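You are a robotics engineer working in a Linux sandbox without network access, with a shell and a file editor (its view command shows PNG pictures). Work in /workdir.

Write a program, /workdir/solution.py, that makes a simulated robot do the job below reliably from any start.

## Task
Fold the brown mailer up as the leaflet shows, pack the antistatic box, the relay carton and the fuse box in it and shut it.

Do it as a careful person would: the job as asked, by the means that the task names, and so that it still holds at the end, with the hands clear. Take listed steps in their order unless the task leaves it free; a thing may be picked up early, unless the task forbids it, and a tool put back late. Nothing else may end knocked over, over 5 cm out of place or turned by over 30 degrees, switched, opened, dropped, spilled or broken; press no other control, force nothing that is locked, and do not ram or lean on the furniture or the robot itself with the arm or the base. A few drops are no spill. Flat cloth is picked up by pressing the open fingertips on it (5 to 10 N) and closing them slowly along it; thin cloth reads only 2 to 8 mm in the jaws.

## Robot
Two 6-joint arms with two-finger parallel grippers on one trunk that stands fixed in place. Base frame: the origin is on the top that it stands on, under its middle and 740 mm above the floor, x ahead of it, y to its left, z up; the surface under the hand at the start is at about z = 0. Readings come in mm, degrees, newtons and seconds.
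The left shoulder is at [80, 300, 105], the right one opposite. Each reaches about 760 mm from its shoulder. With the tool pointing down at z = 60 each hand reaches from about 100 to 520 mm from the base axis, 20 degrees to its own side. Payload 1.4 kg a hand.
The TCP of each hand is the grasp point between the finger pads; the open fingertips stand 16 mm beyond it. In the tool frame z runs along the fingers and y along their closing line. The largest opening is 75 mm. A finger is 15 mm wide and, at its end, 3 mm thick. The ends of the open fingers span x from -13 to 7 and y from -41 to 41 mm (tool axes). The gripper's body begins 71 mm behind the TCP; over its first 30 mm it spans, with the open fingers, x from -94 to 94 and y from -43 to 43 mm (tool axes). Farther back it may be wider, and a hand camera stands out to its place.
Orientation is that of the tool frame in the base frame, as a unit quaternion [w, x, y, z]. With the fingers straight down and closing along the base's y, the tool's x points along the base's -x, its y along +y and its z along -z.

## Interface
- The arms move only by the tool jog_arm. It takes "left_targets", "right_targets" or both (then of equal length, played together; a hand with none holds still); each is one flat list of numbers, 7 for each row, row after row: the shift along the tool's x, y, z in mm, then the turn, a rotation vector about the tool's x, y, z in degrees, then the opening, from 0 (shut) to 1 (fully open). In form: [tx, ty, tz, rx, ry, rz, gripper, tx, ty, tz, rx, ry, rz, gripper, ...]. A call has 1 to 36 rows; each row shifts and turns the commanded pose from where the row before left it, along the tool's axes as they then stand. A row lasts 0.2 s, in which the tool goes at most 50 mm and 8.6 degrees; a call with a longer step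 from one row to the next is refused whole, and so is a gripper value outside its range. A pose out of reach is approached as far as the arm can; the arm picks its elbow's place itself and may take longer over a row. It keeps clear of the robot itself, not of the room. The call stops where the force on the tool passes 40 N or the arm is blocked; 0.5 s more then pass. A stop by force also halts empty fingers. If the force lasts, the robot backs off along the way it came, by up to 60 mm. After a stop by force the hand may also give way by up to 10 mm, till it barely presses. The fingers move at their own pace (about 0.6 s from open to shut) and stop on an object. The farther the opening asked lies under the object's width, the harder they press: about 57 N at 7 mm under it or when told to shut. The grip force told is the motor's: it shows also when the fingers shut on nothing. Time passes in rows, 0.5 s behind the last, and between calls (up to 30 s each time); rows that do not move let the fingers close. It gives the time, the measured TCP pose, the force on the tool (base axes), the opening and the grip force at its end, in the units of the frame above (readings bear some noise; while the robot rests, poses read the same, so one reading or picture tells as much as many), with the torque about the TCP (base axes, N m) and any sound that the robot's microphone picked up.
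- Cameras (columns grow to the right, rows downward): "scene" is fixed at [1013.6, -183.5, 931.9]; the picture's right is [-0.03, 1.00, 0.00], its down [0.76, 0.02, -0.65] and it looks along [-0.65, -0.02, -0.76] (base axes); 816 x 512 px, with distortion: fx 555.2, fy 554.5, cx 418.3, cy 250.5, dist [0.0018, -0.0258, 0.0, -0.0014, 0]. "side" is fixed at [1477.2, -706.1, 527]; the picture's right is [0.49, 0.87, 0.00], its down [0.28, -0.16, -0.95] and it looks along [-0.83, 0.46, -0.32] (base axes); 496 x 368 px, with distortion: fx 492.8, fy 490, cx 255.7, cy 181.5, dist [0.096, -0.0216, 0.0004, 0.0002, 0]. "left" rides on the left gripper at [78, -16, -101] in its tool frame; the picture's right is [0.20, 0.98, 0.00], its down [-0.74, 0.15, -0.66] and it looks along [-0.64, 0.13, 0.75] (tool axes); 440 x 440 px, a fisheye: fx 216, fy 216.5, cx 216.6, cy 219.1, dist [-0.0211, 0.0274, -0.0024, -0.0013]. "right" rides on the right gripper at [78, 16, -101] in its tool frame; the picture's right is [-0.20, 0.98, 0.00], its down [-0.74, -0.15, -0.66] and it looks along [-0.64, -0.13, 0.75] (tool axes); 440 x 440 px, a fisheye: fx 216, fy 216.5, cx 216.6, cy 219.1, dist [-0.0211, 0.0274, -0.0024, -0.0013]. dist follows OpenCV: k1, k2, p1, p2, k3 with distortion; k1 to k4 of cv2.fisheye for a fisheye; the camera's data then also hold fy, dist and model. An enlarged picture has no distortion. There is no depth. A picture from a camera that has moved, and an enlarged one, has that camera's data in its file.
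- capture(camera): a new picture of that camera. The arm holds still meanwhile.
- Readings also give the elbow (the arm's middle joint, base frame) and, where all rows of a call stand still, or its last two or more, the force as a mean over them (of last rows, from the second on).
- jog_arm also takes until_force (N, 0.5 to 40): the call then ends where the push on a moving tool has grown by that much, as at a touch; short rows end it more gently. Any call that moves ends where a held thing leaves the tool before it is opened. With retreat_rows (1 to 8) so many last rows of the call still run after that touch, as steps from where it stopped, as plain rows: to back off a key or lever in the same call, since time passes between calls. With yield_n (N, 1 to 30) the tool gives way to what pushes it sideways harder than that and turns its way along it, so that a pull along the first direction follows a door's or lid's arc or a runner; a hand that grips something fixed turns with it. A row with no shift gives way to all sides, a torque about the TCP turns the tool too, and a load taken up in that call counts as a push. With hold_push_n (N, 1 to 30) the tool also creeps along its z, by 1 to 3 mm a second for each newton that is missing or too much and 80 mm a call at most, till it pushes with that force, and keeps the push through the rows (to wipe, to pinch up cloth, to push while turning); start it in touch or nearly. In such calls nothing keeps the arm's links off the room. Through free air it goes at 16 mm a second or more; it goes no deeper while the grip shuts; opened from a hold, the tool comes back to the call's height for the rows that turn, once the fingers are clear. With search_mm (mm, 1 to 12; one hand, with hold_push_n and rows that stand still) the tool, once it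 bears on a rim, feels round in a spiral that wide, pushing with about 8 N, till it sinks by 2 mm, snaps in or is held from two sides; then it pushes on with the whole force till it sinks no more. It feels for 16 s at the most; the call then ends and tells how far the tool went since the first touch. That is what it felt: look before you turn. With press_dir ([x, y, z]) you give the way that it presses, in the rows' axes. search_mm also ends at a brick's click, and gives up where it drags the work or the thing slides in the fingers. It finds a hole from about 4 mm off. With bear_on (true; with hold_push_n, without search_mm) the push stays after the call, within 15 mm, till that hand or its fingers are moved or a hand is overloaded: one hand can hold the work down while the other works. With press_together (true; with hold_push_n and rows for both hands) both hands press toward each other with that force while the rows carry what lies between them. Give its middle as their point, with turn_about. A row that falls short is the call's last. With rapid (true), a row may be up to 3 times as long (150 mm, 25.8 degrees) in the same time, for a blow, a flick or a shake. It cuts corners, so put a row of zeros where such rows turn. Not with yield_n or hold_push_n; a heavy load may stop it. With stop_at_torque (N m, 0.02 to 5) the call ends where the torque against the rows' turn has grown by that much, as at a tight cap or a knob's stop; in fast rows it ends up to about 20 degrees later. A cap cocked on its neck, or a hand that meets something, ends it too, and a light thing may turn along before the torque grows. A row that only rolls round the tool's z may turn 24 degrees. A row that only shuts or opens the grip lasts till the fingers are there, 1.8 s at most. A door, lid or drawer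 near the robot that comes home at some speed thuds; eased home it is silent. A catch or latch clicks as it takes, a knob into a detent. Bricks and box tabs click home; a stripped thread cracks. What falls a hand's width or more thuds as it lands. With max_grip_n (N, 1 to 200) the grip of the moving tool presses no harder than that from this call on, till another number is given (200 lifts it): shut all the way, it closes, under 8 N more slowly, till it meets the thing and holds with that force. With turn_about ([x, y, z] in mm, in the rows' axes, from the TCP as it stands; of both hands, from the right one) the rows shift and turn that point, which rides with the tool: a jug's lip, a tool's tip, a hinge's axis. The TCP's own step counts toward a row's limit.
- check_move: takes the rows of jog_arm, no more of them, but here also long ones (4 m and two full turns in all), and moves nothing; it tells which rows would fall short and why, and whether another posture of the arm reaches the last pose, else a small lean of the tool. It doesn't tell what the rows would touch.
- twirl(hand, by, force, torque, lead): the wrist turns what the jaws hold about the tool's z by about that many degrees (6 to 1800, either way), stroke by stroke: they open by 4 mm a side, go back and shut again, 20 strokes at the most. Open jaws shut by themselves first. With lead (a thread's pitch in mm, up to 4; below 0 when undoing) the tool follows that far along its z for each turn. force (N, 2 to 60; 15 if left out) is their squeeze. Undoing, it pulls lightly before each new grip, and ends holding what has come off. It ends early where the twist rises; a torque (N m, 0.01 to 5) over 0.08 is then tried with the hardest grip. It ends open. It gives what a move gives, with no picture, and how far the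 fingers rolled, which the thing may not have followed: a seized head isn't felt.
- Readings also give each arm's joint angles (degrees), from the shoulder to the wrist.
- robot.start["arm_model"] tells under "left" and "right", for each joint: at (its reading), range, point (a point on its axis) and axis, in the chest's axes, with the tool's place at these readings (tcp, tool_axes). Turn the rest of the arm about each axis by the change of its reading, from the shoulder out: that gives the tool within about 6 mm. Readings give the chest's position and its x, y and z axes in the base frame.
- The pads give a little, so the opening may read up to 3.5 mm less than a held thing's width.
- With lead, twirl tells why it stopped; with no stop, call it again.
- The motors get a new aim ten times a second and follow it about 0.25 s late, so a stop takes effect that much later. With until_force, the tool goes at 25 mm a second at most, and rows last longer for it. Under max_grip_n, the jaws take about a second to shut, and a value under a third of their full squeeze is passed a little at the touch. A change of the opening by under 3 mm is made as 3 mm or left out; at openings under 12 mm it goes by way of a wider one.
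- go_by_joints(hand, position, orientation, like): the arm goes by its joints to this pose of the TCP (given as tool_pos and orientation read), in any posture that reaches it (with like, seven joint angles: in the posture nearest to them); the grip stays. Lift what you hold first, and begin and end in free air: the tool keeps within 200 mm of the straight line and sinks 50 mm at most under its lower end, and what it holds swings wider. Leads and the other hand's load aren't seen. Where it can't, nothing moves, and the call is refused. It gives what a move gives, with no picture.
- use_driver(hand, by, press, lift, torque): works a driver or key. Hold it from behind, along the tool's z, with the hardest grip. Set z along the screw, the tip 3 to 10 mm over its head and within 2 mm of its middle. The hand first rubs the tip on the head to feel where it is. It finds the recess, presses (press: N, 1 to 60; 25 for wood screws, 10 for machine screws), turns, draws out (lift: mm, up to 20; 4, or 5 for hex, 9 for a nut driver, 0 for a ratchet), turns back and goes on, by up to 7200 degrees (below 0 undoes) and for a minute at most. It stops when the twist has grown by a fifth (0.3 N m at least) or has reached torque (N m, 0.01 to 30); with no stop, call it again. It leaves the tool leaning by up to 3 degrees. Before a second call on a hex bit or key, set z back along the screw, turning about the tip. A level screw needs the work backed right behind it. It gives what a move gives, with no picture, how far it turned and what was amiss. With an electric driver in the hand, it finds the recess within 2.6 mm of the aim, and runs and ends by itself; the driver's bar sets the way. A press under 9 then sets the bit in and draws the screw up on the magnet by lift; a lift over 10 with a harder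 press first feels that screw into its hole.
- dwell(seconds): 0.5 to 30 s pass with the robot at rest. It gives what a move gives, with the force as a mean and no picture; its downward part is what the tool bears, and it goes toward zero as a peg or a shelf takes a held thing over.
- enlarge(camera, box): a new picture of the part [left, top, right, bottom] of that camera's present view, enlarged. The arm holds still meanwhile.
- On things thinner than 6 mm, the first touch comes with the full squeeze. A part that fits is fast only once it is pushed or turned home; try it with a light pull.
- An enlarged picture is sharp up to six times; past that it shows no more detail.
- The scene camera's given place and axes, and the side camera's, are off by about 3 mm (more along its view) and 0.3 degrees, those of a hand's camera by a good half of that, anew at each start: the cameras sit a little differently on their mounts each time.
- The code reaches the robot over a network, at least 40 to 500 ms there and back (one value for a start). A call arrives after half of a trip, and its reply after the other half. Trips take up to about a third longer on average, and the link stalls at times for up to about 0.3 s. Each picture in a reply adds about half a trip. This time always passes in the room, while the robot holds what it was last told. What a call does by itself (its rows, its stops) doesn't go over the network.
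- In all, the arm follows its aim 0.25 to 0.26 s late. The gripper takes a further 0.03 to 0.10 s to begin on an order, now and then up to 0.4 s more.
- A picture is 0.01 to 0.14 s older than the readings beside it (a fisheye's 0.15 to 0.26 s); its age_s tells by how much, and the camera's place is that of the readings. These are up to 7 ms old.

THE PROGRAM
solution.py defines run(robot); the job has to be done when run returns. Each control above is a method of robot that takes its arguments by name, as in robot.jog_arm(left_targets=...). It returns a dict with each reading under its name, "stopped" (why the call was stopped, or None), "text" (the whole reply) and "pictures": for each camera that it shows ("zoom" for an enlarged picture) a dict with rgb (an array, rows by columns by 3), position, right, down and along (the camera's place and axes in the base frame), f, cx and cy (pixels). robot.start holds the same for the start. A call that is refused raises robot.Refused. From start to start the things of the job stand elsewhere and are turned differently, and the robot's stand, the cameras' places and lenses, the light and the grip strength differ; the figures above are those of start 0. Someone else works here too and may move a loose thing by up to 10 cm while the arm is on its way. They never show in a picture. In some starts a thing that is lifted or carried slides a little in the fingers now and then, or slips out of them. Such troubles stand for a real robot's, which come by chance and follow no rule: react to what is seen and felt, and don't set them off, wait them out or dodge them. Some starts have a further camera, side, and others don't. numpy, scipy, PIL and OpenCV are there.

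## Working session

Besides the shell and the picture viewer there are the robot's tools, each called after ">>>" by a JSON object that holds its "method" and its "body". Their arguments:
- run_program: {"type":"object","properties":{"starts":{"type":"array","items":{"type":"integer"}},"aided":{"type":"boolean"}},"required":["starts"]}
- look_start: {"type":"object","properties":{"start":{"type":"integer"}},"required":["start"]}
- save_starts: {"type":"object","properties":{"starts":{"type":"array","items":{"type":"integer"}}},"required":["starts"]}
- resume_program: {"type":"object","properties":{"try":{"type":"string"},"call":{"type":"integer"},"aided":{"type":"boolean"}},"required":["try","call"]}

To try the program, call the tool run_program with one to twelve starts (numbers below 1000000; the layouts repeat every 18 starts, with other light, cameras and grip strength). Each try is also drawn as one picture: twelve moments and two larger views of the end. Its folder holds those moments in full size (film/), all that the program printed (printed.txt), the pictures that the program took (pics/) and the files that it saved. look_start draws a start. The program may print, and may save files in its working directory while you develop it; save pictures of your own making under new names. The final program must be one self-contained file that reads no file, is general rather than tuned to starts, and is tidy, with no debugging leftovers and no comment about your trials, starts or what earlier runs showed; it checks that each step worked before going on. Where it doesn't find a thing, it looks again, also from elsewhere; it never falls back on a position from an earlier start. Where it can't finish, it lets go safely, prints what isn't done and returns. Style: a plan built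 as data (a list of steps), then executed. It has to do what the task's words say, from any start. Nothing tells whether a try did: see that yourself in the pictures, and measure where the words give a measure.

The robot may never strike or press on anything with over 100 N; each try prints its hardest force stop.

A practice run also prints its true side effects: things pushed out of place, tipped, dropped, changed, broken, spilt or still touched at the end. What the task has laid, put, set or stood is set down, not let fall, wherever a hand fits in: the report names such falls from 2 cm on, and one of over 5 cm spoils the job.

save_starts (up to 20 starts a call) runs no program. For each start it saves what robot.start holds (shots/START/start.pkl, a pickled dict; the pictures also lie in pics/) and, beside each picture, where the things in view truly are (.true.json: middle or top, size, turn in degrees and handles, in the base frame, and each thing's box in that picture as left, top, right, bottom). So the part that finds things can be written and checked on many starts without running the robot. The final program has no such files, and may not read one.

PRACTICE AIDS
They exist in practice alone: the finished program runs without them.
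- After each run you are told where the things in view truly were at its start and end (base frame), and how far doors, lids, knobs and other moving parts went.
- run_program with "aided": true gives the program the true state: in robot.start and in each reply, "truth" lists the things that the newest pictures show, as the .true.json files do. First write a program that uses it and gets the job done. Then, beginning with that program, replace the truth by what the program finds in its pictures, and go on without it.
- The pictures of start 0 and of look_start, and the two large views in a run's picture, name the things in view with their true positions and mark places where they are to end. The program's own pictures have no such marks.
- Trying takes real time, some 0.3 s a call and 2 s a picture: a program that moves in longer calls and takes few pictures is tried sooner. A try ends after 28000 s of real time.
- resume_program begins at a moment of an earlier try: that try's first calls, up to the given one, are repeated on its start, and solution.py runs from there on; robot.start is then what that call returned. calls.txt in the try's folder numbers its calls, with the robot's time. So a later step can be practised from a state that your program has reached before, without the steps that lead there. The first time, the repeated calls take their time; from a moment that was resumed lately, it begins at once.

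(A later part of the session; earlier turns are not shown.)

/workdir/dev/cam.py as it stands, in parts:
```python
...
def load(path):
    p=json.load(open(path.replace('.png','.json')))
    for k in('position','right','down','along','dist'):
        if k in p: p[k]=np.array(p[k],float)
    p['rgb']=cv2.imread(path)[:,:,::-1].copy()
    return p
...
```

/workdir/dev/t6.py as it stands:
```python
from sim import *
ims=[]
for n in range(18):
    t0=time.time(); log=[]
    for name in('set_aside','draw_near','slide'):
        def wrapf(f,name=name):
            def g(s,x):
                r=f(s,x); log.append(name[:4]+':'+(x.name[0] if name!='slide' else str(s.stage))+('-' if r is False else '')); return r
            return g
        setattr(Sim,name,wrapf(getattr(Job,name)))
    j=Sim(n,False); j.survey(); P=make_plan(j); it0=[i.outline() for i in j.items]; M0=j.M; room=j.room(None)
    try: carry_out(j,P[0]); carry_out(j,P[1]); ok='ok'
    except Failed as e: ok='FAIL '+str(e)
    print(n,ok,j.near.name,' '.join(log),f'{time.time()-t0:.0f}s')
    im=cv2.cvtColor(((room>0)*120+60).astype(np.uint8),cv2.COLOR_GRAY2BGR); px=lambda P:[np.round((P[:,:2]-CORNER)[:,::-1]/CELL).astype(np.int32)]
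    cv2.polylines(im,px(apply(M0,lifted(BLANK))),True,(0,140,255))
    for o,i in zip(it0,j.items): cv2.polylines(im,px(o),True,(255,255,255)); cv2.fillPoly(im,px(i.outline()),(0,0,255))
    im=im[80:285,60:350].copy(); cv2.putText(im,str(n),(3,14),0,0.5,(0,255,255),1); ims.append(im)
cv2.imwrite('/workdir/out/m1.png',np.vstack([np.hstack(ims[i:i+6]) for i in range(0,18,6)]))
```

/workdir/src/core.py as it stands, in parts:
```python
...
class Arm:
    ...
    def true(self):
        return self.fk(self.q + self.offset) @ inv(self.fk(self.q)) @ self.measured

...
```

```bash
cd /workdir; cat dev/lab.py; cat solution.py; cat dev/z.sh dev/montage.py
```

```text
import sys,pickle,glob
from core import *
import core
from model import frame
from cam import project
np.set_printoptions(suppress=True,precision=1,linewidth=200)
OFFS={0:{'left':[-0.09,0.47,0.25,-0.51,-1.14,-3.9],'right':[1.12,-0.18,0.73,-1.59,2.7,2.93]}}
def things(r):
    t=r.get('truth') or []
    return t['things'] if isinstance(t,dict) else t
def ab(n): return ''.join(w[0] for w in n.split()[2:]).upper()
class Lab(Rig):
    def __init__(s,robot,start=0):
        sys.stdout=open('out.txt','w',buffering=1)
        S=pickle.load(open(f'/workdir/shots/{start}/start.pkl','rb')); s.cams=S['pictures']
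        if 't' not in robot.start: robot.start=robot.dwell(seconds=0.5)
        Rig.__init__(s,robot,S['arm_model']); s.M=np.eye(4); s.states={}; s.log=[]; s.A={}
        for h in HANDS: s.arm[h].offset=np.array(OFFS[start][h]); s.arm[h].restart()
        r=robot.start
        if r['t']>1:
            St={}
            for f in sorted(glob.glob('/workdir/runs/*/state2.pkl')): St.update(pickle.load(open(f,'rb')))
            d=lambda k:abs(k[0]-r['t'])*10+np.linalg.norm(np.r_[r['left_tool_pos'],r['right_tool_pos']]-k[1])
            k=min(list(St)[::-1],key=d,default=None)
            if k and d(k)<6:
                arms,s.M=St[k]
                for h in HANDS: s.arm[h].__dict__.update(arms[h])
            else: print('no saved state')
        s.see(r)
    def see(s,r):
        for x in things(r):
            if 'now' in x: s.A[ab(x['name'])]=x['now']
            if x['name']=='brown mailer': s.box=(*x['centre'],x['yaw'],x['tilt'])
    def refresh(s): s.M=place(s.box[0],s.box[1],s.box[3])
    def move(s,**kw):
        for h in HANDS:
            p=kw.get(h)
            if p is not None:
                w=p[-1] if isinstance(p,list) else p; T=w.T if isinstance(w,Way) else w
                if T is not None: kw.setdefault('_chk',{})[h]=T
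        was={h:(a.goal,a.bend) for h,a in s.arm.items()}
        chk=kw.pop('_chk',{}); ok=Rig.move(s,**kw); r=s.reading; s.see(r)
        for h,T in chk.items():
            D=inv(T)@s.arm[h].fk(s.arm[h].goal); e=np.linalg.norm(rotvec(D[:3,:3]))
            if e>4 and ok and T[2,3]<70: print(f'  ({h} limit: {e:.0f} deg off)')
        extra=[l for l in r['text'].split('\n') if not l.startswith(('t:','left_','right_','chest','truth','stops so far')) and 'joints allow' not in l]
        if extra: print('  NOTE',r['t'],' / '.join(extra)[:200])
        s.states[(r['t'],tuple(r['left_tool_pos'])+tuple(r['right_tool_pos']))]=({h:{k:getattr(s.arm[h],k) for k in('command','goal','bend','drag','trim','grip')} for h in HANDS},s.M)
        pickle.dump(s.states,open('state2.pkl','wb'))
        if not ok and 'held thing left' in (r['stopped'] or ''): 
            for h in HANDS:
                if h not in kw and np.abs(was[h][1]).max()>0.5: Rig.move(s,**{h:Way(s.arm[h].fk(was[h][0]),force=-20*UP)})
            return s.move(**kw)
        if not ok: raise Failed(r['stopped'] or 'reach')
        return ok
    def at(s,p,R,tip=TIP): return s.M@at(p,R,tip)
    def W(s,v): return s.M[:3,:3]@np.array(v,float)
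    def tell(s,tag,*hs,show=''):
        o=f"{tag} t={s.reading['t']:.0f}"; Mi=inv(s.M); f=lambda v:','.join(f'{x:.0f}' for x in v)
        for h in hs:
            a=s.arm[h]; p=apply(Mi,a.tip()); o+=f" | {h[0]} ({f(p)}) e({f(p-apply(Mi@a.fk(a.goal),TIP))}) P({','.join(f'{x:.1f}' for x in Mi[:3,:3]@a.pressing())})"+(f" o{a.opening:.0f}" if a.opening>1.5 else '')
        now={ab(x['name']):x['now'] for x in things(s.reading) if 'now' in x}
        b=s.box; d=apply(Mi,b[:3]); o+=' | '+' '.join(f"{k}={now[k]:.0f}" for k in show.split() if k in now)+f" box({f(d)}) {b[3]-heading(s.M):.0f}"+(f" tilt {b[4]}" if b[4] else '')
        print(o)
    def zoom(s,cam,P=(0,0,40),rad=200):
        c=s.cams[cam]; P=apply(s.M,P); u=project(c,P); k=rad/np.linalg.norm(P-c['position'])*c['f']; hh,ww=c['rgb'].shape[:2]
        r=s.robot.enlarge(camera=cam,box=[int(b) for b in(max(0,u[0]-k*ww/hh),max(0,u[1]-k),min(ww,u[0]+k*ww/hh),min(hh,u[1]+k))]); s.see(r); return r
    def look(s,tag='',P=(0,0,50),rad=180,cams=('side','scene')):
        A={}
        for c in cams: A.update({ab(x['name']):x['now'] for x in things(s.zoom(c,P,rad)) if 'now' in x})
        print(' LOOK',tag,' '.join(f'{k}={v:.0f}' for k,v in sorted(A.items()) if abs(v)>1.5),s.box); return A
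    def home(s,*hs):
        s.move(**{h:Way(s.at([230*k,-20,150],lean(90-90*k,35,90-90*k)),straight=False) for h,k in(('left',1),('right',-1)) if not hs or h in hs})
    def hold(s,h,p,R,N=20,op=0):
        s.move(**{h:[Way(s.at([*p,95],R),op,straight=False),s.at([*p,14],R)]},still=1); s.settle(h,within=2); T=s.at([*p,3],R)
        s.move(**{h:[T,Way(T,force=-N*UP)]},speed=60,still=1); s.tell('hold',h)
    def letgo(s,h,up=95):
        T=s.arm[h].true(); s.move(**{h:[T,pose(UP*up)@T]},speed=100)

def guarded(f):
    def run(robot):
        g=Lab(robot)
        try: f(g)
        except Failed as e: print('FAILED',e); g.look()
    return run
import sys,pickle; sys.path[:0]=['/workdir/src']
from sight import *
np.set_printoptions(suppress=True,precision=1,linewidth=200)
def run(robot):
    sys.stdout=open('out.txt','w',buffering=1)
    g=Rig(robot,robot.start['arm_model']); E=Eyes(g)
    v=E.view('scene',robot.start['pictures']['scene']); E.tints['scene']=v.table; M,_=find_blank([v]); c=apply(M,(0,40,0)); V=[v]
    for x,y,z,tilt,turn in((300,270,130,15,0),(380,170,120,35,25),(230,190,150,0,-25),(330,340,110,45,0)):
        P={}
        for h,s in(('left',1),('right',-1)):
            p=np.array([x,s*y,z]); az=np.degrees(np.arctan2(*(p-c)[1::-1]))%360; az=np.clip(az+s*turn,70,290)
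            P[h]=at(p,lean(az,tilt,az))
        ok=g.move(**P,speed=220,turn=42,still=1)
        V+=[E.capture(h) for h in HANDS]+([E.capture('scene')] if tilt in(0,45) else [])
        print(ok,g.arm['left'].q,g.arm['right'].q)
    V+=[E.enlarge(c,apply(M,lifted(BLANK*1.1))) for c in E.fixed]
    pickle.dump((robot.start['arm_model'],M,[(v.camera,v.lens,getattr(v,'posture',None)) for v in V]),open('views.pkl','wb'))
cd /workdir; python3 -c "
import sys,glob; sys.path.insert(0,'dev')
from montage import *
R=sorted(glob.glob('runs/*'))[-1]
f=sorted(glob.glob(R+'/pics/*zoom*.png')); idx=eval('$1'); f=[f[i] for i in idx] if idx else f
montage(f,${2:-3},'out/m1.png',w=${3:-560},labels=[x.split('/')[-1][:3] for x in f])
"
import sys, cv2, numpy as np
def montage(ims, cols, out, w=None, labels=None):
    L=[]
    for i,im in enumerate(ims):
        if isinstance(im,str): im=cv2.imread(im)
        if w: im=cv2.resize(im,(w,int(im.shape[0]*w/im.shape[1])),interpolation=cv2.INTER_AREA if w<im.shape[1] else cv2.INTER_CUBIC)
        im=im.copy()
        if labels: cv2.putText(im,str(labels[i]),(4,18),0,0.6,(0,0,0),4); cv2.putText(im,str(labels[i]),(4,18),0,0.6,(0,255,255),1)
        L.append(im)
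    H=max(i.shape[0] for i in L); W=max(i.shape[1] for i in L)
    rows=(len(L)+cols-1)//cols
    M=np.zeros((rows*H,cols*W,3),np.uint8)
    for i,im in enumerate(L): M[i//cols*H:i//cols*H+im.shape[0], i%cols*W:i%cols*W+im.shape[1]]=im
    cv2.imwrite(out,M)
```

```bash
cd /workdir/dev; time python3 t6.py; cat model.py
```

```text
0 ok right set_:r set_:f slid:0 5s
1 FAIL set the things aside left set_:a set_:r set_:f- set_:r set_:f- set_:r set_:f- set_:r set_:f- set_:r set_:f- set_:r set_:f- set_:r set_:f- set_:r set_:f- set_:r 11s
2 ok left set_:a set_:r set_:f slid:0 5s
3 ok left set_:a set_:r set_:f slid:0 5s
4 ok right set_:a- set_:r set_:a- set_:f set_:a- draw:a set_:a slid:0 6s
5 ok right set_:a set_:r- set_:f set_:r- draw:r set_:r slid:-1 slid:0 6s
6 ok left set_:a set_:r set_:f slid:0 5s
7 ok left set_:a set_:r set_:f slid:0 5s
8 ok right set_:a- set_:r set_:a- draw:a set_:a slid:0 5s
9 ok right set_:a set_:r- set_:f set_:r- draw:r slid:0 5s
10 ok left set_:a set_:r set_:f slid:0 5s
11 ok right set_:a set_:r set_:f slid:0 6s
12 FAIL set the things aside left set_:a set_:r set_:f- set_:r set_:f- set_:r set_:f- set_:r set_:f- set_:r set_:f- set_:r set_:f- set_:r set_:f- set_:r set_:f- set_:r 10s
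13 ok right set_:a set_:r set_:f slid:0 5s
14 FAIL set the things aside left set_:a set_:r set_:f- set_:r set_:f- set_:r set_:f- set_:r set_:f- set_:r set_:f- set_:r set_:f- set_:r set_:f- set_:r set_:f- set_:r 9s
15 FAIL set the things aside left set_:a set_:r- set_:f set_:r- set_:f set_:r- set_:f set_:r- set_:f set_:r- set_:f set_:r- set_:f set_:r- set_:f set_:r- set_:f set_:r- set_:f 9s
16 ok left set_:a set_:r set_:f slid:0 4s
17 ok left set_:a set_:r set_:f slid:0 5s
import numpy as np, cv2, pickle
from kin import *
from flat import arc
np.set_printoptions(suppress=True,precision=1,linewidth=200)
AM=pickle.load(open('/workdir/shots/0/start.pkl','rb'))['arm_model']; CH={h:Chain(AM[h]) for h in('left','right')}
def mir(p): p=np.array(p,float); return np.vstack([p,p[::-1]*[-1,1]])
def miry(p): p=np.array(p,float); return np.vstack([p,p[::-1]*[1,-1]])
PAN={'base':(None,None,None,mir([(108.3,-66.6),(108.3,66.6)])),
 'front':('base',(0,-66.6),(0,-1),mir([*arc((0,-134),11,90,0,3),(105,-134),(105,-66.6)])),
 'back':('base',(0,66.6),(0,1),mir([(105,66.6),(105,134.6)])),
 'lid':('back',(0,134.6),(0,1),mir([(97,134.6),(97,263.5)])),
 'tuck':('lid',(0,263.5),(0,1),mir([(92.8,263.5),*arc((70.8,303.5),22,0,90,4)]))}
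for s,k in((1,'+'),(-1,'-')):
    m=np.array([s,1])
    PAN['outer'+k]=('base',(108.3*s,0),(s,0),miry([(108.3,68),(176.3,68)])*m)
    PAN['top'+k]=('outer'+k,(176.3*s,0),(s,0),miry([(176.3,63.6),(183,63.6)])*m)
    PAN['inner'+k]=('top'+k,(183*s,0),(s,0),miry([(183,63.6),(248,60)])*m)
    PAN['fear'+k]=('front',(105*s,0),(s,0),np.array([(105,-69.5),(105,-132.5),(142,-130),(166,-117),(166,-70)])*m)
    PAN['bear'+k]=('back',(105*s,0),(s,0),np.array([(105,69.5),(105,132.5),(142,130),(166,117),(166,70)])*m)
    PAN['wing'+k]=('lid',(97*s,0),(s,0),np.array([(97,135),(112,140),(124,148),(140,165),(155.4,190),(155.4,236),(97,257)])*m)
def frame(n,A):
    par,h,d,_=PAN[n]
    if par is None: return np.eye(4)
    p=np.array([*h,1.5]); R=rot(np.cross([*d,0],[0,0,1])*A.get(n,0)); return frame(par,A)@pose(p-R@p,R)
def tf(T,P): return np.asarray(P,float)@T[:3,:3].T+T[:3,3]
def _pts(poly,step=7):
    lo,hi=poly.min(0),poly.max(0); X,Y=np.meshgrid(np.arange(lo[0],hi[0],step),np.arange(lo[1],hi[1],step)); P=np.c_[X.ravel(),Y.ravel()]
    P=[p for p in P if cv2.pointPolygonTest(poly.astype(np.float32),tuple(map(float,p)),False)>=0]
    for a,b in zip(poly,np.roll(poly,-1,0)): P+=list(np.linspace(a,b,int(np.linalg.norm(b-a)/3)+2))
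    P=np.array(P); return np.c_[P,np.full(len(P),1.5)]
PTS={n:_pts(PAN[n][3]) for n in PAN}
from scipy.spatial import ConvexHull
class Hull:
    def __init__(s,V):
        s.V=np.array(V,float); h=ConvexHull(s.V); s.E=np.unique(np.round(h.equations,5),axis=0); s.F=h.simplices
        ed={tuple(sorted((f[i],f[(i+1)%3]))) for f in s.F for i in range(3)}
        s.P=np.vstack([np.linspace(s.V[a],s.V[b],int(np.linalg.norm(s.V[a]-s.V[b])/14)+2) for a,b in ed])
    def d(s,P): return (P@s.E[:,:3].T+s.E[:,3]).max(1)
def boxv(lo,hi): return [(x,y,z) for x in(lo[0],hi[0]) for y in(lo[1],hi[1]) for z in(lo[2],hi[2])]
def cyl(a,b,r):
    a,b=np.array(a,float),np.array(b,float); z=(b-a)/np.linalg.norm(b-a); x=np.cross(z,[.3,.5,.8]); x/=np.linalg.norm(x); y=np.cross(z,x)
    return [c+r*(np.cos(t)*x+np.sin(t)*y) for c in(a,b) for t in np.arange(8)*np.pi/4]
FT=Hull([(x,y,z) for xs,z,t in(((-4,7),16,3),((-27,7),-10,7)) for x in xs for y in(0,t)])
FU=Hull([(x,y,z) for xs,z,t in(((-27,7),-10,7),((-45,7),-30,14),((-68,7),-47,21),((-93,7),-56,24),((-93,7),-66,28)) for x in xs for y in(0,t)])
RAIL=Hull(boxv((-95,-43,-90),(7,43,-66))); MOT=Hull(cyl((-44,0,-90),(-44,0,-145),31))
CAM={h:Hull(boxv((72,s*18-15,-124),(100,s*18+15,-94))+boxv((-20,-12,-140),(-15,12,-125))) for h,s in(('left',-1),('right',1))}
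def _link(h):
    c=CH[h]; p=c.pt; a=c.ax
    return [(Hull(cyl(p[4]-a[4]*75,p[4]+a[4]*50,33)),4),(Hull(cyl(p[3]-a[3]*42,p[3]+a[3]*42,33)),3),(Hull(cyl(p[2]+[60,0,50],p[3],30)),3),(Hull(cyl(p[2]-a[2]*45,p[2]+a[2]*45,38)),2),(Hull(cyl(p[1],p[2],32)),2),(Hull(cyl(p[0]*[1,1,0],p[0]*[1,1,0]+[0,0,140],52)),0)]
LINK={h:_link(h) for h in CH}
def parts(h,q,op):
    c=CH[h]; T=c.fk(q); fl=np.diag([1.,-1,1,1]); o=pose((0,op/2,0))
    L=[('tipP',FT,T@o),('tipM',FT,T@fl@o),('finger',FU,T@o),('finger',FU,T@fl@o),('rail',RAIL,T),('motor',MOT,T),('cam',CAM[h],T)]
    for i,(H,k) in enumerate(LINK[h]):
        qq=c.at.copy(); qq[:k]=q[:k]; L.append((('wrist','pitch','fore','elbow','upper','foot')[i],H,c.fk(qq)@inv(c.T0)))
    return L
MAST=[('mast',Hull(cyl((0,0,0),(0,0,60),50)),np.eye(4)),('pole',Hull(cyl((0,0,0),(0,0,700),20)),np.eye(4))]
def sd(L,P,skip=()):
    best=(1e9,'')
    for n,H,T in L:
        if n in skip: continue
        d=H.d(tf(np.linalg.inv(T),P)).min()
        if d<best[0]: best=(d,n)
    return best
def cloud(L,skip=()): return np.vstack([tf(T,H.P) for n,H,T in L if n not in skip])
def gap(L1,L2):
    a=sd(L1,cloud(L2)); b=sd(L2,cloud(L1)); return round(min(a[0],b[0])),a[1]+'/'+b[1]
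def card(L,M,A,skip=('tipP','tipM'),names=None):
    r=[(*sd(L,tf(M@frame(n,A),PTS[n]),skip+('foot',)),n) for n in names or PAN]; d,a,b=min(r); return round(d-1.5),a+'/'+b
def floor(L): d,n=min((tf(T,H.V)[:,2].min(),n) for n,H,T in L if n not in('tipP','tipM','foot','finger')); return round(d),n
def solve(h,T,q=None):
    c=CH[h]; best=None
    d=T[:2,3]-c.pt[0][:2]; az=-np.degrees(np.arctan2(d[1],d[0]))
    for q0 in([] if q is None else [q])+[np.r_[az,c.at[1:4],90,0],np.r_[az,c.at[1:3],30,90,0]]:
        s,e=c.ik(T,q0); s=(s-c.at+180)%360-180+c.at; m=c.margin(s).min()-e
        if best is None or m>best[1]: best=(s,m)
        if m>0: break
    return best
def draw(Ls,M,A,views=((90,20),(0,20),(0,89)),c=None,s=1.0,size=(420,380),text=''):
    c=M[:3,3]+[-40,0,70] if c is None else np.array(c); ims=[]
    for az,el in views:
        R=rot([0,0,az])@rot([0,-el,0]); u,v,w=R[:,1],-R[:,2],R[:,0]; F=[]
        for n in PAN:
            P=tf(M@frame(n,A),np.c_[PAN[n][3],np.full(len(PAN[n][3]),1.5)]); F.append((P,(110,160,210),True))
        for k,L in enumerate(Ls):
            for n,H,T in L:
                V=tf(T,H.V)
                for f in H.F: F.append((V[f],((150,110,90),(90,140,90),(150,150,150))[min(k,2)],False))
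        W,Hh=size; im=np.full((Hh,W,3),255,np.uint8); zb=np.full((Hh,W),-1e9); X,Y=np.meshgrid(np.arange(W),np.arange(Hh))
        for P,col,edge in F:
            Q=np.c_[(P-c)@u*s+W/2,(P-c)@v*s+Hh/2,(P-c)@w*s]; N=np.cross(Q-Q[0],np.roll(Q,-1,0)-Q[0]).sum(0)
            if abs(N[2])<1e-3: continue
            x0,y0=np.clip(Q[:,:2].min(0).astype(int),0,(W,Hh)); x1,y1=np.clip(Q[:,:2].max(0).astype(int)+2,0,(W,Hh))
            if x1<=x0 or y1<=y0: continue
            m=np.zeros((y1-y0,x1-x0),np.uint8); pp=np.round(Q[:,:2]-[x0,y0]).astype(np.int32); cv2.fillPoly(m,[pp],1)
            if edge: cv2.polylines(m,[pp],True,2)
            sl=np.s_[y0:y1,x0:x1]; z=np.clip(Q[0,2]-(N[0]*(X[sl]-Q[0,0])+N[1]*(Y[sl]-Q[0,1]))/N[2],Q[:,2].min(),Q[:,2].max()); ok=(m>0)&(z>zb[sl]); zb[sl][ok]=z[ok]
            sh=0.55+0.45*abs(N@[.3,-.5,.8])/np.linalg.norm(N); im[sl][ok]=np.array(col)*sh; im[sl][ok&(m==2)]=(20,40,60)
        ims.append(im)
    o=np.hstack(ims); cv2.putText(o,text,(4,14),0,0.5,(0,0,200),1); return o
def axes(z,x):
    z=np.array(z,float); z/=np.linalg.norm(z); x=np.array(x,float); x=x-(x@z)*z; x/=np.linalg.norm(x); return np.c_[x,np.cross(z,x),z]
def place(x,y,yaw): return pose((x,y,0),rot([0,0,yaw]))
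sin=lambda a:np.sin(np.radians(a)); cos=lambda a:np.cos(np.radians(a))
TIP=np.array([1.5,0,16.])
def lean(az,tilt,xaz):
    "tool axes: wrist lies toward azimuth az (mailer frame, from +X), tilt from upright; camera toward azimuth xaz before tilting"
    return rot(np.array([-sin(az),cos(az),0])*tilt)@axes((0,0,-1),(cos(xaz),sin(xaz),0))
def at(p,R,tip=TIP): return pose(np.asarray(p,float)-R@tip,R)
def score(h,M,T,As,op=0,other=None,q=None,skip=('tipP','tipM')):
    q,m=solve(h,M@T,q)
    if m<0: return (m,999,999,999),q,None
    L=parts(h,q,op); c=min(card(L,M,A,skip) for A in As); o=gap(L,(other or [])+MAST)
    return (round(m),c,floor(L),o),q,L
def worst(s): return min(x if np.isscalar(x) else x[0] for x in s)
def pry_pose(e,n,xdir,side,th,B=-68,op=60):
    e=np.array([*e,0.]); n=np.array([*n,0.]); Z=np.array([0,0,1.]); t=np.cross(Z,n); t*=np.sign(t@np.array([*xdir,0]))
    R=axes(-Z*cos(side)-t*sin(side),t); sg=np.sign(R[:,1]@n)
    return at(e+n*B+Z*3,rot(np.cross(n,Z)*th)@R,np.array([1.5,-sg*(op/2+1.5),16]))
def show(r,k=5):
    for x in sorted(r,key=lambda x:-x[0])[:k]: print('  ',*x)
def sc(h,M,T,As,op=0,other=None,names=None,skip=('tipP','tipM'),q=None):
    q,m=solve(h,M@T,q)
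    if m<0: return (round(m),999,999,999),None
    L=parts(h,q,op); return (round(m),min(card(L,M,A,skip,names) for A in As),floor(L),gap(L,(other or [])+MAST)),L
def ear_tip(s,f,e,wall=85,rho=44,z=34):
    n=('f' if f<0 else 'b')+'ear'+('+' if s>0 else '-'); return tf(frame(n,{'front':wall,'back':wall,n:e}),[s*(105+rho),f*(66.6+z),-3]),n
def own(L): return gap([x for x in L if x[0] in('finger','rail','motor','cam','wrist','pitch')],[x for x in L if x[0] in('upper','foot')])
real	1m55.373s
user	1m51.864s
sys	0m1.942s
```

View /workdir/out/m1.png

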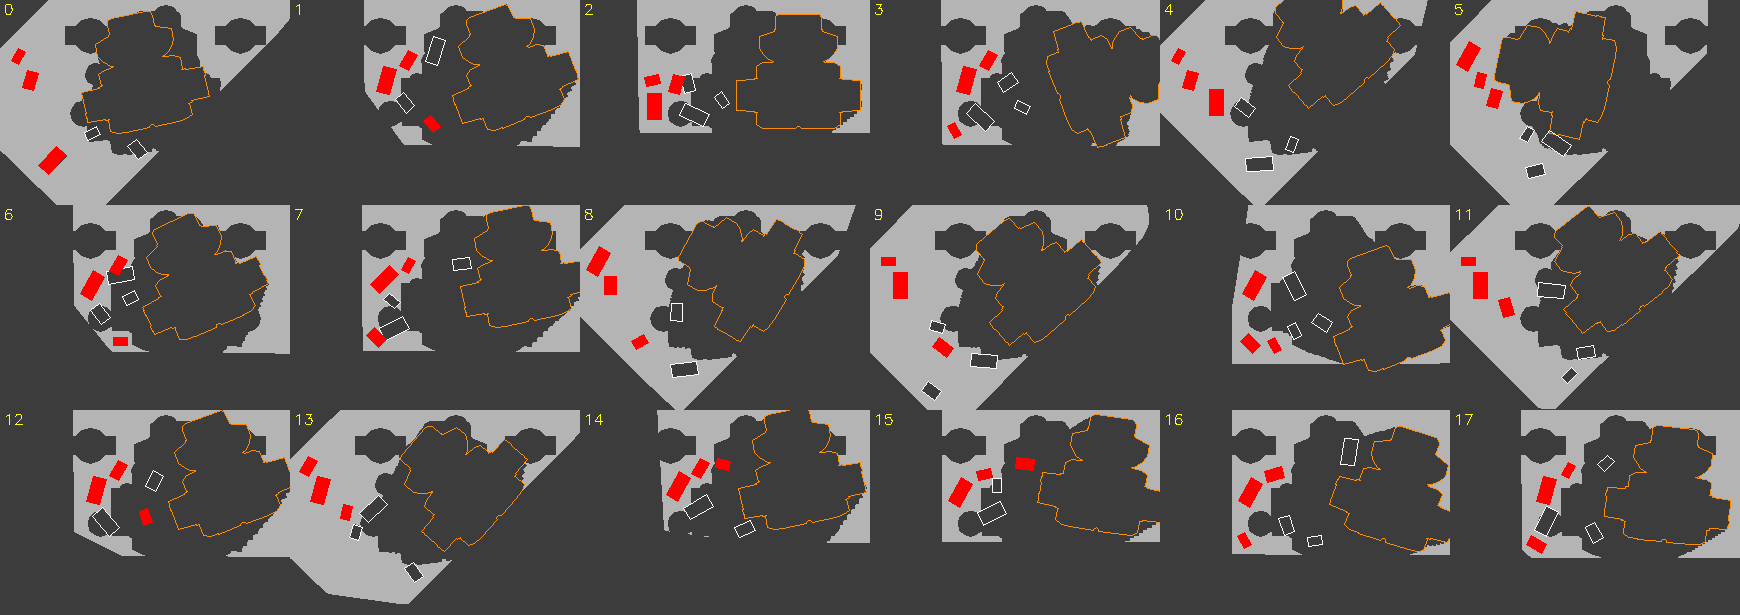

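```bash
cd /workdir/dev; (time python3 sim.py 2 1 30) > /tmp/s2.txt 2>&1 & (time python3 sim.py 0 1 30) > /tmp/s0.txt 2>&1; wait; cut -c1-200 /tmp/s2.txt
```

```text
1 slide the blank in front of the robot t=58
  [38 ] l FREE off 16deg 1mm q=[-13.  31.  62.  86.  46. -14.]
2 measure it there t=74
  [40 ] l FREE off 7deg 1mm q=[-14.  34.  80.  86.  50.  37.]
  [43 ] l FREE off 18deg 2mm q=[-26.  35.  76.  86.  45. -15.]
measure it there: the mailer has been moved
  [45 ] l  off 5deg 0mm q=[-29.  31.  76.  86.  45. -15.]
  [52 ] l FREE off 22deg 3mm q=[-27.  19.  87.  86.  63. -24.]
  [53 ] l FREE off 38deg 4mm q=[-31.  33.  73.  86.  62.  33.]
  [53 ] r FREE off 6deg 0mm q=[25. 54. 50. 86. 39. 78.]
  [54 ] l FREE off 22deg 2mm q=[-36.  14.  98.  86.  57. -85.]
  [55 ] l FREE off 15deg 2mm q=[-41.  -4. 105.  86.  64.  20.]
  [56 ] l FREE off 41deg 4mm q=[-30.  35.  68.  86.  61. -10.]
3 pry up a lid wing t=112
  [57 ] l FREE card(-12, finger/lid)@25/26 floor(-10, rail)@26/26 own(-39, wrist/foot)@21/26 off 87deg 36mm q=[ 12. -32. 173.  50.  38. 116.]
  [58 ] l  card(-10, finger/lid)@1/7 floor(-13, rail)@1/7 own(-15, wrist/foot)@1/7 off 90deg 36mm q=[ 15. -32. 173.  46.  41. 116.]
  [59 ] l  card(-11, finger/lid)@1/1 floor(-12, rail)@1/1 own(-20, wrist/foot)@1/1 off 87deg 36mm q=[ 12. -32. 173.  49.  41. 116.]
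  [60 ] l  card(-8, rail/lid)@1/1 floor(-12, rail)@1/1 own(-20, wrist/foot)@1/1
  [61 ] l  card(-7, rail/lid)@1/9 floor(-10, rail)@1/9 own(-41, wrist/foot)@7/9 off 59deg 60mm q=[-19. -32. 173.  76.  33. 116.]
  [62 ] l  own(-43, wrist/foot)@6/6 off 48deg 74mm q=[-25. -32. 173.  78.  33. 116.]
  [63 ] l  own(-44, wrist/foot)@1/5 off 46deg 23mm q=[ -7. -32. 173.  78.  39. 116.]
  [64 ] l  own(-42, wrist/foot)@1/1 off 40deg 23mm q=[ -7. -32. 173.  78.  38. 116.]
  [65 ] l  own(-42, wrist/foot)@1/1 off 35deg 23mm q=[ -7. -32. 173.  79.  38. 116.]
  [66 ] l  own(-43, wrist/foot)@1/1 off 32deg 23mm q=[ -7. -32. 173.  79.  38. 116.]
  [67 ] l  own(-43, wrist/foot)@1/1
  [68 ] l  own(-43, wrist/foot)@1/9 off 81deg 18mm q=[  4. -32. 164.  86.  25. 116.]
  [69 ] l FREE own(-12, motor/foot)@1/22 off 27deg 3mm q=[-41.  11.  84.  86.  54. -33.]
4 raise the back wall t=140
  [72 ] r FREE other(-13, rail/pole)@25/27
  [73 ] r  other(-14, rail/mast)@4/4
  [74 ] r  other(-15, rail/mast)@1/8
  [75 ] r  other(-12, finger/pole)@2/2
  [76 ] r  other(-12, rail/pole)@1/1
  [77 pinch] r  other(-5, rail/pole)@1/3
  [78 roll 15] r  other(16, rail/pole)@1/4
  [95 back 90 -40] r  card(-9, finger/wing-)@5/5
  [100 back 85 -30] l  off 7deg 1mm q=[-33.  16.  91.  86.  61. -34.]
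  [101 back 85 -30] l FREE off 27deg 3mm q=[-41.  11.  84.  86.  54. -33.]
5 draw the mailer near t=197
6 pry up the front wall t=213
7 raise the front wall t=233
  ROW TOO LONG 35.907832769060434 8.7340952032875
  [117 ] r FREE card(5, rail/lid)@15/15
  [125 front 57] l  other(17, rail/wrist)@3/3
  [126 front 75] l  other(14, rail/wrist)@3/4
  [127 front 94] l  other(12, finger/rail)@3/3
  [128 front 116] l  other(8, finger/rail)@3/3
  [129 front 139] l  other(4, finger/finger)@11/11
  [130 press] l  other(5, finger/finger)@1/18
8 push the mailer out t=271
  [136 ] l  card(-9, finger/fear+)@10/10
  [136 ] r  card(-9, finger/fear-)@9/10
  [137 ] l  card(-9, finger/fear+)@1/10
  [137 ] r  card(-9, finger/fear-)@1/10
9 pry up a side panel t=285
  [146 ] r  card(-2, rail/fear-)@2/2
  [147 ] r  card(-11, finger/fear-)@1/1
  [148 ] r  card(-13, finger/fear-)@3/10
10 fold a back ear in t=303
  [152 ] r FREE card(-1, finger/wing-)@13/13
  [156 back ear 50] r  card(-6, finger/bear-)@5/6
  [157 back ear 110] r  card(-9, finger/bear-)@3/4
  [158 back ear 145] r  card(-8, finger/bear-)@1/8
11 fold a front ear in t=331
  [166 ] r FREE card(1, finger/fear-)@10/10
  [169 front ear 50] r  card(-6, finger/fear-)@6/6
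  [170 front ear 110] r  card(-8, finger/fear-)@4/4
  [171 front ear 145] r  card(-7, finger/fear-)@1/8
12 roll a side wall over and lock it t=357
  [180 ] r  card(-4, finger/inner-)@6/6
  [182 raised] r  card(-10, finger/inner-)@3/6
  [185 raised] r  card(-8, finger/inner-)@3/3
  [186 raised] r  card(-11, finger/inner-)@1/3
  [187 raised] r  card(-13, rail/inner-)@2/2
  [193 over 45] r  card(-2, finger/fear-)@2/2
  [194 over 32] r  card(-6, finger/fear-)@3/3 other(8, wrist/wrist)@3/3
  [195 in] r  card(-9, finger/inner-)@1/1 other(8, wrist/wrist)@1/1
  [196 in] r  card(-7, finger/fear-)@3/4 other(13, wrist/wrist)@1/4
  [197 shut] r  card(-7, finger/fear-)@1/1
  [198 shut] r  card(-10, finger/front)@15/15
  [199 down] r  card(-7, finger/front)@1/2
13 pry up a side panel t=404
  [211 ] l  card(-5, rail/fear+)@2/2
  [212 ] l  card(-13, finger/fear+)@1/1
  [213 ] l  card(-13, finger/fear+)@3/11
14 fold a back ear in t=422
  [217 ] l FREE card(1, finger/wing+)@13/13
  [221 back ear 50] l  card(-6, finger/bear+)@5/6
  [222 back ear 110] l  card(-9, finger/bear+)@4/4
  [223 back ear 145] l  card(-8, finger/bear+)@1/8
15 fold a front ear in t=450
  [231 ] l FREE card(1, finger/fear+)@10/10
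  [234 front ear 50] l  card(-6, finger/fear+)@6/6
  [235 front ear 110] l  card(-8, finger/fear+)@4/4
  [236 front ear 145] l  card(-7, finger/fear+)@1/8
16 roll a side wall over and lock it t=476
  [245 ] l  card(-4, finger/inner+)@6/6
  [247 raised] l  card(-10, finger/inner+)@3/6
  [250 raised] l  card(-8, finger/inner+)@3/3
  [251 raised] l  card(-11, finger/inner+)@1/3
  [252 raised] l  card(-13, rail/inner+)@2/2
  [258 over 45] l  card(-2, finger/fear+)@2/2 other(21, wrist/wrist)@2/2
  [259 over 32] l  card(-6, finger/fear+)@3/3 other(-8, wrist/wrist)@3/3
  [260 in] l  card(-9, finger/inner+)@1/1 other(-8, wrist/wrist)@1/1
  [261 in] l  card(-7, finger/fear+)@3/4 other(-2, wrist/wrist)@1/4
  [262 shut] l  card(-7, finger/fear+)@1/1 other(13, wrist/wrist)@1/1
  [263 shut] l  card(-10, finger/front)@13/13 other(12, wrist/wrist)@9/13
  [264 down] l  card(-7, finger/front)@1/2 other(12, wrist/wrist)@2/2
  [265 down] l  other(17, finger/wrist)@3/3
  [266 down] r  other(17, wrist/finger)@1/4
  [267 down] r  other(15, wrist/wrist)@5/5
17 pack the antistatic box t=523
18 pack the relay carton t=548
19 pack the fuse box t=575
20 crease a lid wing t=603
  [313 ] l FREE card(-1, finger/wing+)@16/16
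  [314 ] l  card(-2, finger/wing+)@1/3
  [318 wing 105] l  card(-8, finger/wing+)@4/4
  [319 wing 135] l  card(-8, finger/wing+)@1/1
  [320 wing 135] l  card(-8, finger/wing+)@1/1
  [321 pinch] l  card(-8, finger/wing+)@1/1
  [322 pinch] l  card(-6, finger/wing+)@1/10 off 11deg 1mm q=[ -19.  -25.  138.   72.   24. -116.]
21 crease the tuck flap t=633
  [328 ] r FREE off 6deg 1mm q=[ 26. -32. 157. -45.  22. -11.]
  [336 tuck 115] r  off 7deg 1mm q=[  4. -28. 144. -10.  11.  22.]
22 crease a lid wing t=663
  [342 ] r FREE card(3, finger/wing-)@17/17 off 8deg 1mm q=[ 10. -32. 149.  37.  20. -82.]
  [347 wing 105] r  card(-7, finger/wing-)@4/4
  [348 wing 135] r  card(-7, finger/wing-)@1/1
  [349 wing 135] r  card(-8, finger/wing-)@1/1
  [350 pinch] r  card(-7, finger/wing-)@1/1
  [351 pinch] r  card(-4, finger/wing-)@1/9
23 shut the lid t=692
  [359 ] r  card(-7, finger/lid)@5/5
  [360 ] r  card(-13, rail/tuck)@3/4
  [361 ] r  card(-13, rail/tuck)@1/3
  [362 lid] r  card(-13, rail/tuck)@1/2
  [363 fold 57] r  card(-13, rail/tuck)@1/3
  [364 fold 72] r  card(-12, rail/tuck)@1/2
  [365 fold 87] r  card(-9, finger/tuck)@1/2
  [369 lid 26] r  card(-13, finger/tuck)@1/3
  [370 lid 35] r  card(-13, rail/tuck)@2/2
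  [371 lid 43] r  card(-13, rail/tuck)@2/2
  [372 lid 52] r  card(-13, rail/tuck)@2/2
  [374 lid 61] r  card(-12, rail/tuck)@2/2
  [375 lid 70] r  card(-8, finger/tuck)@1/2
  [376 open 38] r  card(-5, finger/tuck)@1/2
  [377 open 52] r  card(-3, finger/lid)@3/3
  [378 open 70] r  card(-5, finger/lid)@3/3
  [379 down 90] r  card(-9, finger/lid)@2/2
  [380 down 80] r  card(-10, finger/lid)@1/1
  [381 down 71] r  card(-10, finger/lid)@1/2
  [382 down 71] r  card(-10, finger/lid)@1/4
  [383 down 71] r  card(-4, finger/lid)@1/3

real	0m57.127s
user	0m55.271s
sys	0m0.307s
```

```bash
cd /workdir; df -h . | tail -1; free -g | head -2; python3 - <<'E'
import json
t=json.load(open('shots/2/pics/000_scene.true.json')); t=t['things'] if isinstance(t,dict) else t
for x in t: print({k:v for k,v in x.items() if k not in('box','size')})
E
sed -n '/^def close/,/^def [a-z]*(/p' dev/steps.py | head -60; head -5 runs/052_start0/calls.txt
```

```text
/dev/vda        252G  2.1G   80G   3% /
               total        used        free      shared  buff/cache   available
Mem:               3           0           3           0           0           3
{'name': 'brown mailer', 'centre': [307.0, 226.0, 2.0], 'yaw': 90.0, 'tilt': 0, 'foot_top_z': [0.0, 3.0]}
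{'name': 'antistatic box', 'centre': [378.0, -204.0, 9.0], 'yaw': 66.0, 'tilt': 0, 'foot_top_z': [0.0, 18.0]}
{'name': 'brown mailer inside', 'top': [303.0, 226.0, 3.0], 'yaw': 90.0}
{'name': 'relay carton', 'centre': [251.0, -230.0, 9.0], 'yaw': -166.0, 'tilt': 0, 'foot_top_z': [0.0, 18.0]}
{'name': 'fuse box', 'centre': [319.0, -94.0, 9.0], 'yaw': -144.0, 'tilt': 0, 'foot_top_z': [0.0, 17.0]}
{'name': 'brown mailer right front ear', 'centre': [406.0, 361.0, 2.0], 'handles': [[402.0, 386.0, 2.0]], 'moves': 'turns', 'axis': [1.0, 0.0, 0.0], 'pivot': [408.0, 331.0, 2.0], 'now': -0.0, 'shut_open': [90.0, 0.0]}
{'name': 'brown mailer front wall', 'centre': [408.0, 227.0, 2.0], 'moves': 'turns', 'axis': [0.0, -1.0, 0.0], 'pivot': [374.0, 226.0, 2.0], 'now': 0.0, 'shut_open': [90.0, 0.0]}
{'name': 'brown mailer right outer wall', 'centre': [307.0, 369.0, 2.0], 'moves': 'turns', 'axis': [1.0, 0.0, 0.0], 'pivot': [307.0, 334.0, 2.0], 'now': 0.0, 'shut_open': [90.0, 0.0]}
{'name': 'brown mailer right wall top', 'centre': [307.0, 406.0, 2.0], 'moves': 'turns', 'axis': [1.0, 0.0, 0.0], 'pivot': [307.0, 402.0, 2.0], 'now': 0.0, 'shut_open': [90.0, 0.0]}
{'name': 'brown mailer right inner wall', 'centre': [306.0, 443.0, 2.0], 'handles': [[306.0, 469.0, 2.0]], 'moves': 'turns', 'axis': [1.0, 0.0, 0.0], 'pivot': [307.0, 409.0, 2.0], 'now': 0.0, 'shut_open': [90.0, 0.0]}
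{'name': 'brown mailer right back ear', 'centre': [208.0, 361.0, 2.0], 'handles': [[211.0, 385.0, 2.0]], 'moves': 'turns', 'axis': [1.0, 0.0, 0.0], 'pivot': [206.0, 331.0, 2.0], 'now': 0.0, 'shut_open': [90.0, 0.0]}
{'name': 'brown mailer back wall', 'centre': [207.0, 226.0, 2.0], 'moves': 'turns', 'axis': [0.0, 1.0, 0.0], 'pivot': [241.0, 226.0, 2.0], 'now': -0.0, 'shut_open': [90.0, 0.0]}
{'name': 'brown mailer left front ear', 'centre': [407.0, 92.0, 2.0], 'handles': [[403.0, 67.0, 2.0]], 'moves': 'turns', 'axis': [-1.0, 0.0, 0.0], 'pivot': [409.0, 122.0, 2.0], 'now': -0.0, 'shut_open': [90.0, 0.0]}
{'name': 'brown mailer left outer wall', 'centre': [308.0, 84.0, 2.0], 'moves': 'turns', 'axis': [-1.0, 0.0, 0.0], 'pivot': [308.0, 118.0, 2.0], 'now': 0.0, 'shut_open': [90.0, 0.0]}
{'name': 'brown mailer left wall top', 'centre': [308.0, 46.0, 2.0], 'moves': 'turns', 'axis': [-1.0, 0.0, 0.0], 'pivot': [308.0, 50.0, 2.0], 'now': 0.0, 'shut_open': [90.0, 0.0]}
{'name': 'brown mailer left back ear', 'centre': [209.0, 91.0, 2.0], 'handles': [[213.0, 66.0, 2.0]], 'moves': 'turns', 'axis': [-1.0, 0.0, 0.0], 'pivot': [207.0, 121.0, 2.0], 'now': 0.0, 'shut_open': [90.0, 0.0]}
def close(g,h,L0=-16,t0=57):
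    show='L TF RLW LLW'; V=lambda *a,**k:vee(g,h,*a,**k); o=OTHER[h]; s=SIDE[o]
    R=ml(s,0,62,0); tip=np.array([7,0,16.]); P=lambda z,x=101:g.at([s*x,-42,z],R,tip)
    T=V(L0,t0,out=15).T
    g.move(**{h:[Way(pose(g.W([SIDE[h]*125,0,65]))@T,75,straight=False),pose(g.W([0,0,45]))@T,V(L0,t0,out=15,more=20)],o:[Way(P(110,140),30,straight=False),P(95),P(80)]},still=1); g.settle(h,o,within=2)
    g.move(**{o:[P(71),Way(P(71),force=-15*UP,tip=tip)]},speed=50,still=1); g.tell('hold',o,h,show=show)
    for L in(L0,-5,8,20):
        g.move(**{h:V(L,t0,b=37,more=10,out=-2,turn=1.2*(L>L0))},speed=50); g.tell(f'lid {L}',h,show=show)
    g.look(P=(0,40,110))
    for t,D,m in((t0,0,0),(72,2,0),(87,3,0),(102,3.5,-2),(117,4,-4),(120,4,-7)):
        follow(g,h,V(17,t,b=37,down=D,turn=0.6,more=m)); g.tell(f'fold {t}',h,show=show)
    for L in(26,35,43):
        follow(g,h,V(L,120,b=37,down=3,turn=0.6,more=-7),0.4); g.tell(f'lid {L}',h,show=show)
    T=g.arm[o].true(); g.move(**{o:[T,pose(g.W([s*50,0,40]))@T]}); g.tell('free',h,show=show)
    for L in(52,61,70):
        follow(g,h,V(L,120,b=37,down=3*(70-L)/30,turn=0.6,more=-7),0.4); g.tell(f'lid {L}',h,show=show)
    g.look(P=(0,20,90))
    a=g.arm[h]; R=a.fk(a.goal)[:3,:3]; sg=np.sign(R[:,1]@g.W([0,1,0])); fin=lambda op:np.array([7,sg*op/2,16]); p=apply(a.fk(a.goal),fin(a.grip)); R1=g.M[:3,:3]@ml(SIDE[h],0,55,0)
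    for op,k in((38,.3),(52,.6),(70,1)):
        follow(g,h,Way(at(p,blend(pose(R=R),pose(R=R1),k)[:3,:3],fin(op)),op,-0.5*UP,fin(op)),0.3); g.tell(f'open {op}',h,show=show)
    for z in(90,80,71):
        follow(g,h,Way(at([*p[:2],z],R1,fin(70)),70,-2*UP,fin(70)),0.6); g.tell(f'down {z}',h,show=show)
    g.move(**{h:Way(at([*p[:2],70],R1,fin(70)),70,-10*UP,fin(70))},still=3); g.tell('press',h,show=show); g.look(P=(0,20,60))
    a.trim*=0; g.letgo(h); g.robot.dwell(seconds=5); g.look(P=(0,20,60))
1 2.1 s jog_arm
2 2.2 s enlarge
3 7.1 s jog_arm
4 7.9 s jog_arm
5 8.7 s jog_arm
```

```bash
cd /workdir; sed -n '/^def vee/,/^def close/p' dev/steps.py | head -14; python3 - <<'E'
import json,glob
s=set()
for f in glob.glob('shots/*/pics/*.true.json'):
    t=json.load(open(f)); t=t['things'] if isinstance(t,dict) else t
    s|={x['name'] for x in t}
print(sorted(s))
E
cut -c1-170 runs/052_start0/out.txt | head -32
```

```text
def vee(g,h,L,tau,X=5,tilt=60,a=30,b=30,out=0,more=0,down=0,turn=0,**kw):
    s=SIDE[h]; A={'back':89,'lid':L,'tuck':tau}; Fl=frame('lid',A); p1=apply(Fl,(s*X,263.5-a,0)); p2=apply(frame('tuck',A),(s*X,263.5+b,0)); m=(p1+p2)/2
    d=unit(np.cross([1,0,0],p2-p1)); d*=np.sign(d@(m-apply(Fl,(s*X,263.5,1.5)))); e=np.array([s,0,0.])
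    R=axes(d*cos(tilt)-e*sin(tilt),d*sin(tilt)+e*cos(tilt)); tip=np.array([7,0,16.])
    return Way(g.at(m-out*d,R,tip),min(75,np.linalg.norm(p2-p1)+more),g.W(Fl[:3,2]*turn-UP*down),tip,**kw)
def follow(g,h,way,gain=0.7,limit=9,speed=50):
    a=g.arm[h]; g.move(**{h:way},speed=speed,still=1); a.trim=np.clip(a.trim+gain*(a.goal-a.offset-a.q),-limit,limit)
def close(g,h,L0=-16,t0=57):
['antistatic box', 'brown mailer', 'brown mailer back wall', 'brown mailer front wall', 'brown mailer inside', 'brown mailer left back ear', 'brown mailer left front ear', 'brown mailer left inner wall', 'brown mailer left lid wing', 'brown mailer left outer wall', 'brown mailer left wall top', 'brown mailer lid', 'brown mailer right back ear', 'brown mailer right front ear', 'brown mailer right inner wall', 'brown mailer right lid wing', 'brown mailer right outer wall', 'brown mailer right wall top', 'brown mailer tuck flap', 'fuse box', 'relay carton']
hold t=498 | r (-103,-41,68) e(-5,1,-8) P(-0.2,0.1,-13.5) o30 | l (2,111,193) e(-0,-1,-1) P(-2.8,-2.4,0.1) o75 | L=-15 TF=56 RLW=93 LLW=92 box(0,0,2) 0
lid -16 t=500 | l (2,93,193) e(-0,-0,-1) P(-3.4,-2.5,-0.3) o70 | L=-15 TF=56 RLW=93 LLW=92 box(0,0,2) 0
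lid -5 t=501 | l (2,65,197) e(-0,-4,1) P(-1.9,-1.9,-0.3) o70 | L=-8 TF=56 RLW=93 LLW=92 box(0,0,2) 0
lid 8 t=502 | l (2,37,196) e(-0,-3,2) P(-2.1,-2.7,-1.2) o70 | L=3 TF=57 RLW=93 LLW=92 box(0,0,2) 0
lid 20 t=504 | l (1,12,187) e(-1,-4,2) P(-1.8,-2.0,-1.3) o70 | L=15 TF=58 RLW=93 LLW=92 box(0,0,2) 0
 LOOK  BW=91 FW=90 L=15 LFE=90 LIW=99 LLW=92 LOW=90 LWT=80 RIW=101 RLW=93 RWT=78 TF=58 (359.0, -35.0, 2.0, 90.0, 0)
fold 57 t=505 | l (1,20,189) e(-2,-3,1) P(1.2,-0.8,-0.3) o60 | L=13 TF=58 RLW=93 LLW=92 box(1,0,2) 0
fold 72 t=506 | l (3,19,184) e(1,-2,-1) P(-1.0,-0.6,-2.2) o56 | L=14 TF=71 RLW=93 LLW=92 box(1,0,2) 0
fold 87 t=508 | l (3,18,180) e(0,-3,-0) P(0.1,0.7,-2.9) o51 | L=14 TF=83 RLW=93 LLW=92 box(1,0,2) 0
fold 102 t=510 | l (2,17,180) e(-0,-5,4) P(-0.7,1.1,-4.4) o44 | L=15 TF=91 RLW=93 LLW=92 box(1,0,2) 0
fold 117 t=511 | l (2,16,178) e(-1,-7,6) P(-1.1,1.8,-5.6) o34 | L=17 TF=101 RLW=93 LLW=92 box(1,0,2) 0
fold 120 t=512 | l (1,19,178) e(-1,-5,6) P(-1.4,1.6,-6.6) o29 | L=16 TF=110 RLW=93 LLW=92 box(1,0,2) 0
lid 26 t=513 | l (1,5,170) e(-1,-4,6) P(-0.9,2.0,-6.4) o28 | L=24 TF=112 RLW=93 LLW=92 box(1,0,2) 0
lid 35 t=515 | l (1,-10,158) e(-2,-5,6) P(-0.7,2.7,-6.2) o28 | L=33 TF=112 RLW=93 LLW=92 box(1,0,2) 0
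lid 43 t=516 | l (1,-21,146) e(-1,-5,4) P(0.8,4.1,-6.3) o28 | L=41 TF=112 RLW=93 LLW=92 box(1,0,2) 0
free t=517 | l (5,-15,143) e(2,1,1) P(-1.0,3.0,-6.1) o29 | L=43 TF=110 RLW=93 LLW=92 box(4,11,2) 1
lid 52 t=519 | l (3,-10,120) e(1,16,-8) P(0.6,-1.0,-1.3) o29 | L=57 TF=108 RLW=93 LLW=92 box(1,34,2) 0
lid 61 t=520 | l (3,-21,110) e(1,13,-2) P(-0.0,-1.5,-1.3) o29 | L=63 TF=106 RLW=93 LLW=92 box(1,33,5) 0 tilt 3
lid 70 t=521 | l (2,-32,100) e(-0,8,4) P(0.2,-1.1,-1.6) o29 | L=68 TF=103 RLW=93 LLW=92 box(0,33,10) 0 tilt 7
 LOOK  FW=90 L=69 LFE=90 LIW=99 LLW=92 LOW=90 LWT=80 RIW=101 RLW=93 RWT=78 TF=103 (326.0, -35.0, 9.0, 90.0, 7)
open 38 t=523 | l (1,-35,100) e(-1,10,3) P(1.1,-1.1,-2.1) o38 | L=69 TF=103 RLW=93 LLW=92 box(0,29,2) 0
open 52 t=524 | l (1,-43,100) e(-1,9,0) P(-0.3,-2.2,-2.0) o52 | L=70 TF=103 RLW=93 LLW=92 box(0,28,3) 0 tilt 1
open 70 t=526 | l (1,-57,108) e(-1,4,-0) P(-0.0,-1.4,-1.8) o70 | L=70 TF=103 RLW=93 LLW=92 box(0,25,2) 0
down 90 t=527 | l (4,-59,89) e(2,2,-5) P(-0.3,-1.0,-1.8) o70 | L=79 TF=98 RLW=93 LLW=92 box(0,25,2) 0
down 80 t=528 | l (3,-60,81) e(1,1,-4) P(-0.1,-0.9,-1.2) o70 | L=84 TF=95 RLW=93 LLW=92 box(0,25,2) 0
down 71 t=529 | l (2,-62,73) e(1,-0,-2) P(0.2,-0.3,-1.2) o70 | L=88 TF=92 RLW=93 LLW=92 box(0,25,2) 0
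press t=531 | l (6,-62,65) e(4,-1,-10) P(-0.2,-1.2,-7.7) o70 | L=91 TF=89 RLW=93 LLW=92 box(0,25,2) 0
 LOOK  FW=89 L=91 LFE=90 LIW=99 LLW=92 LOW=90 LWT=80 RFE=90 RIW=101 RLW=93 ROW=90 RWT=78 TF=89 (334.0, -35.0, 2.0, 90.0, 0)
 LOOK  FW=89 L=91 LFE=90 LIW=99 LLW=92 LOW=90 LWT=80 RFE=90 RIW=101 RLW=93 ROW=90 RWT=78 TF=89 (334.0, -35.0, 2.0, 90.0, 0)
```

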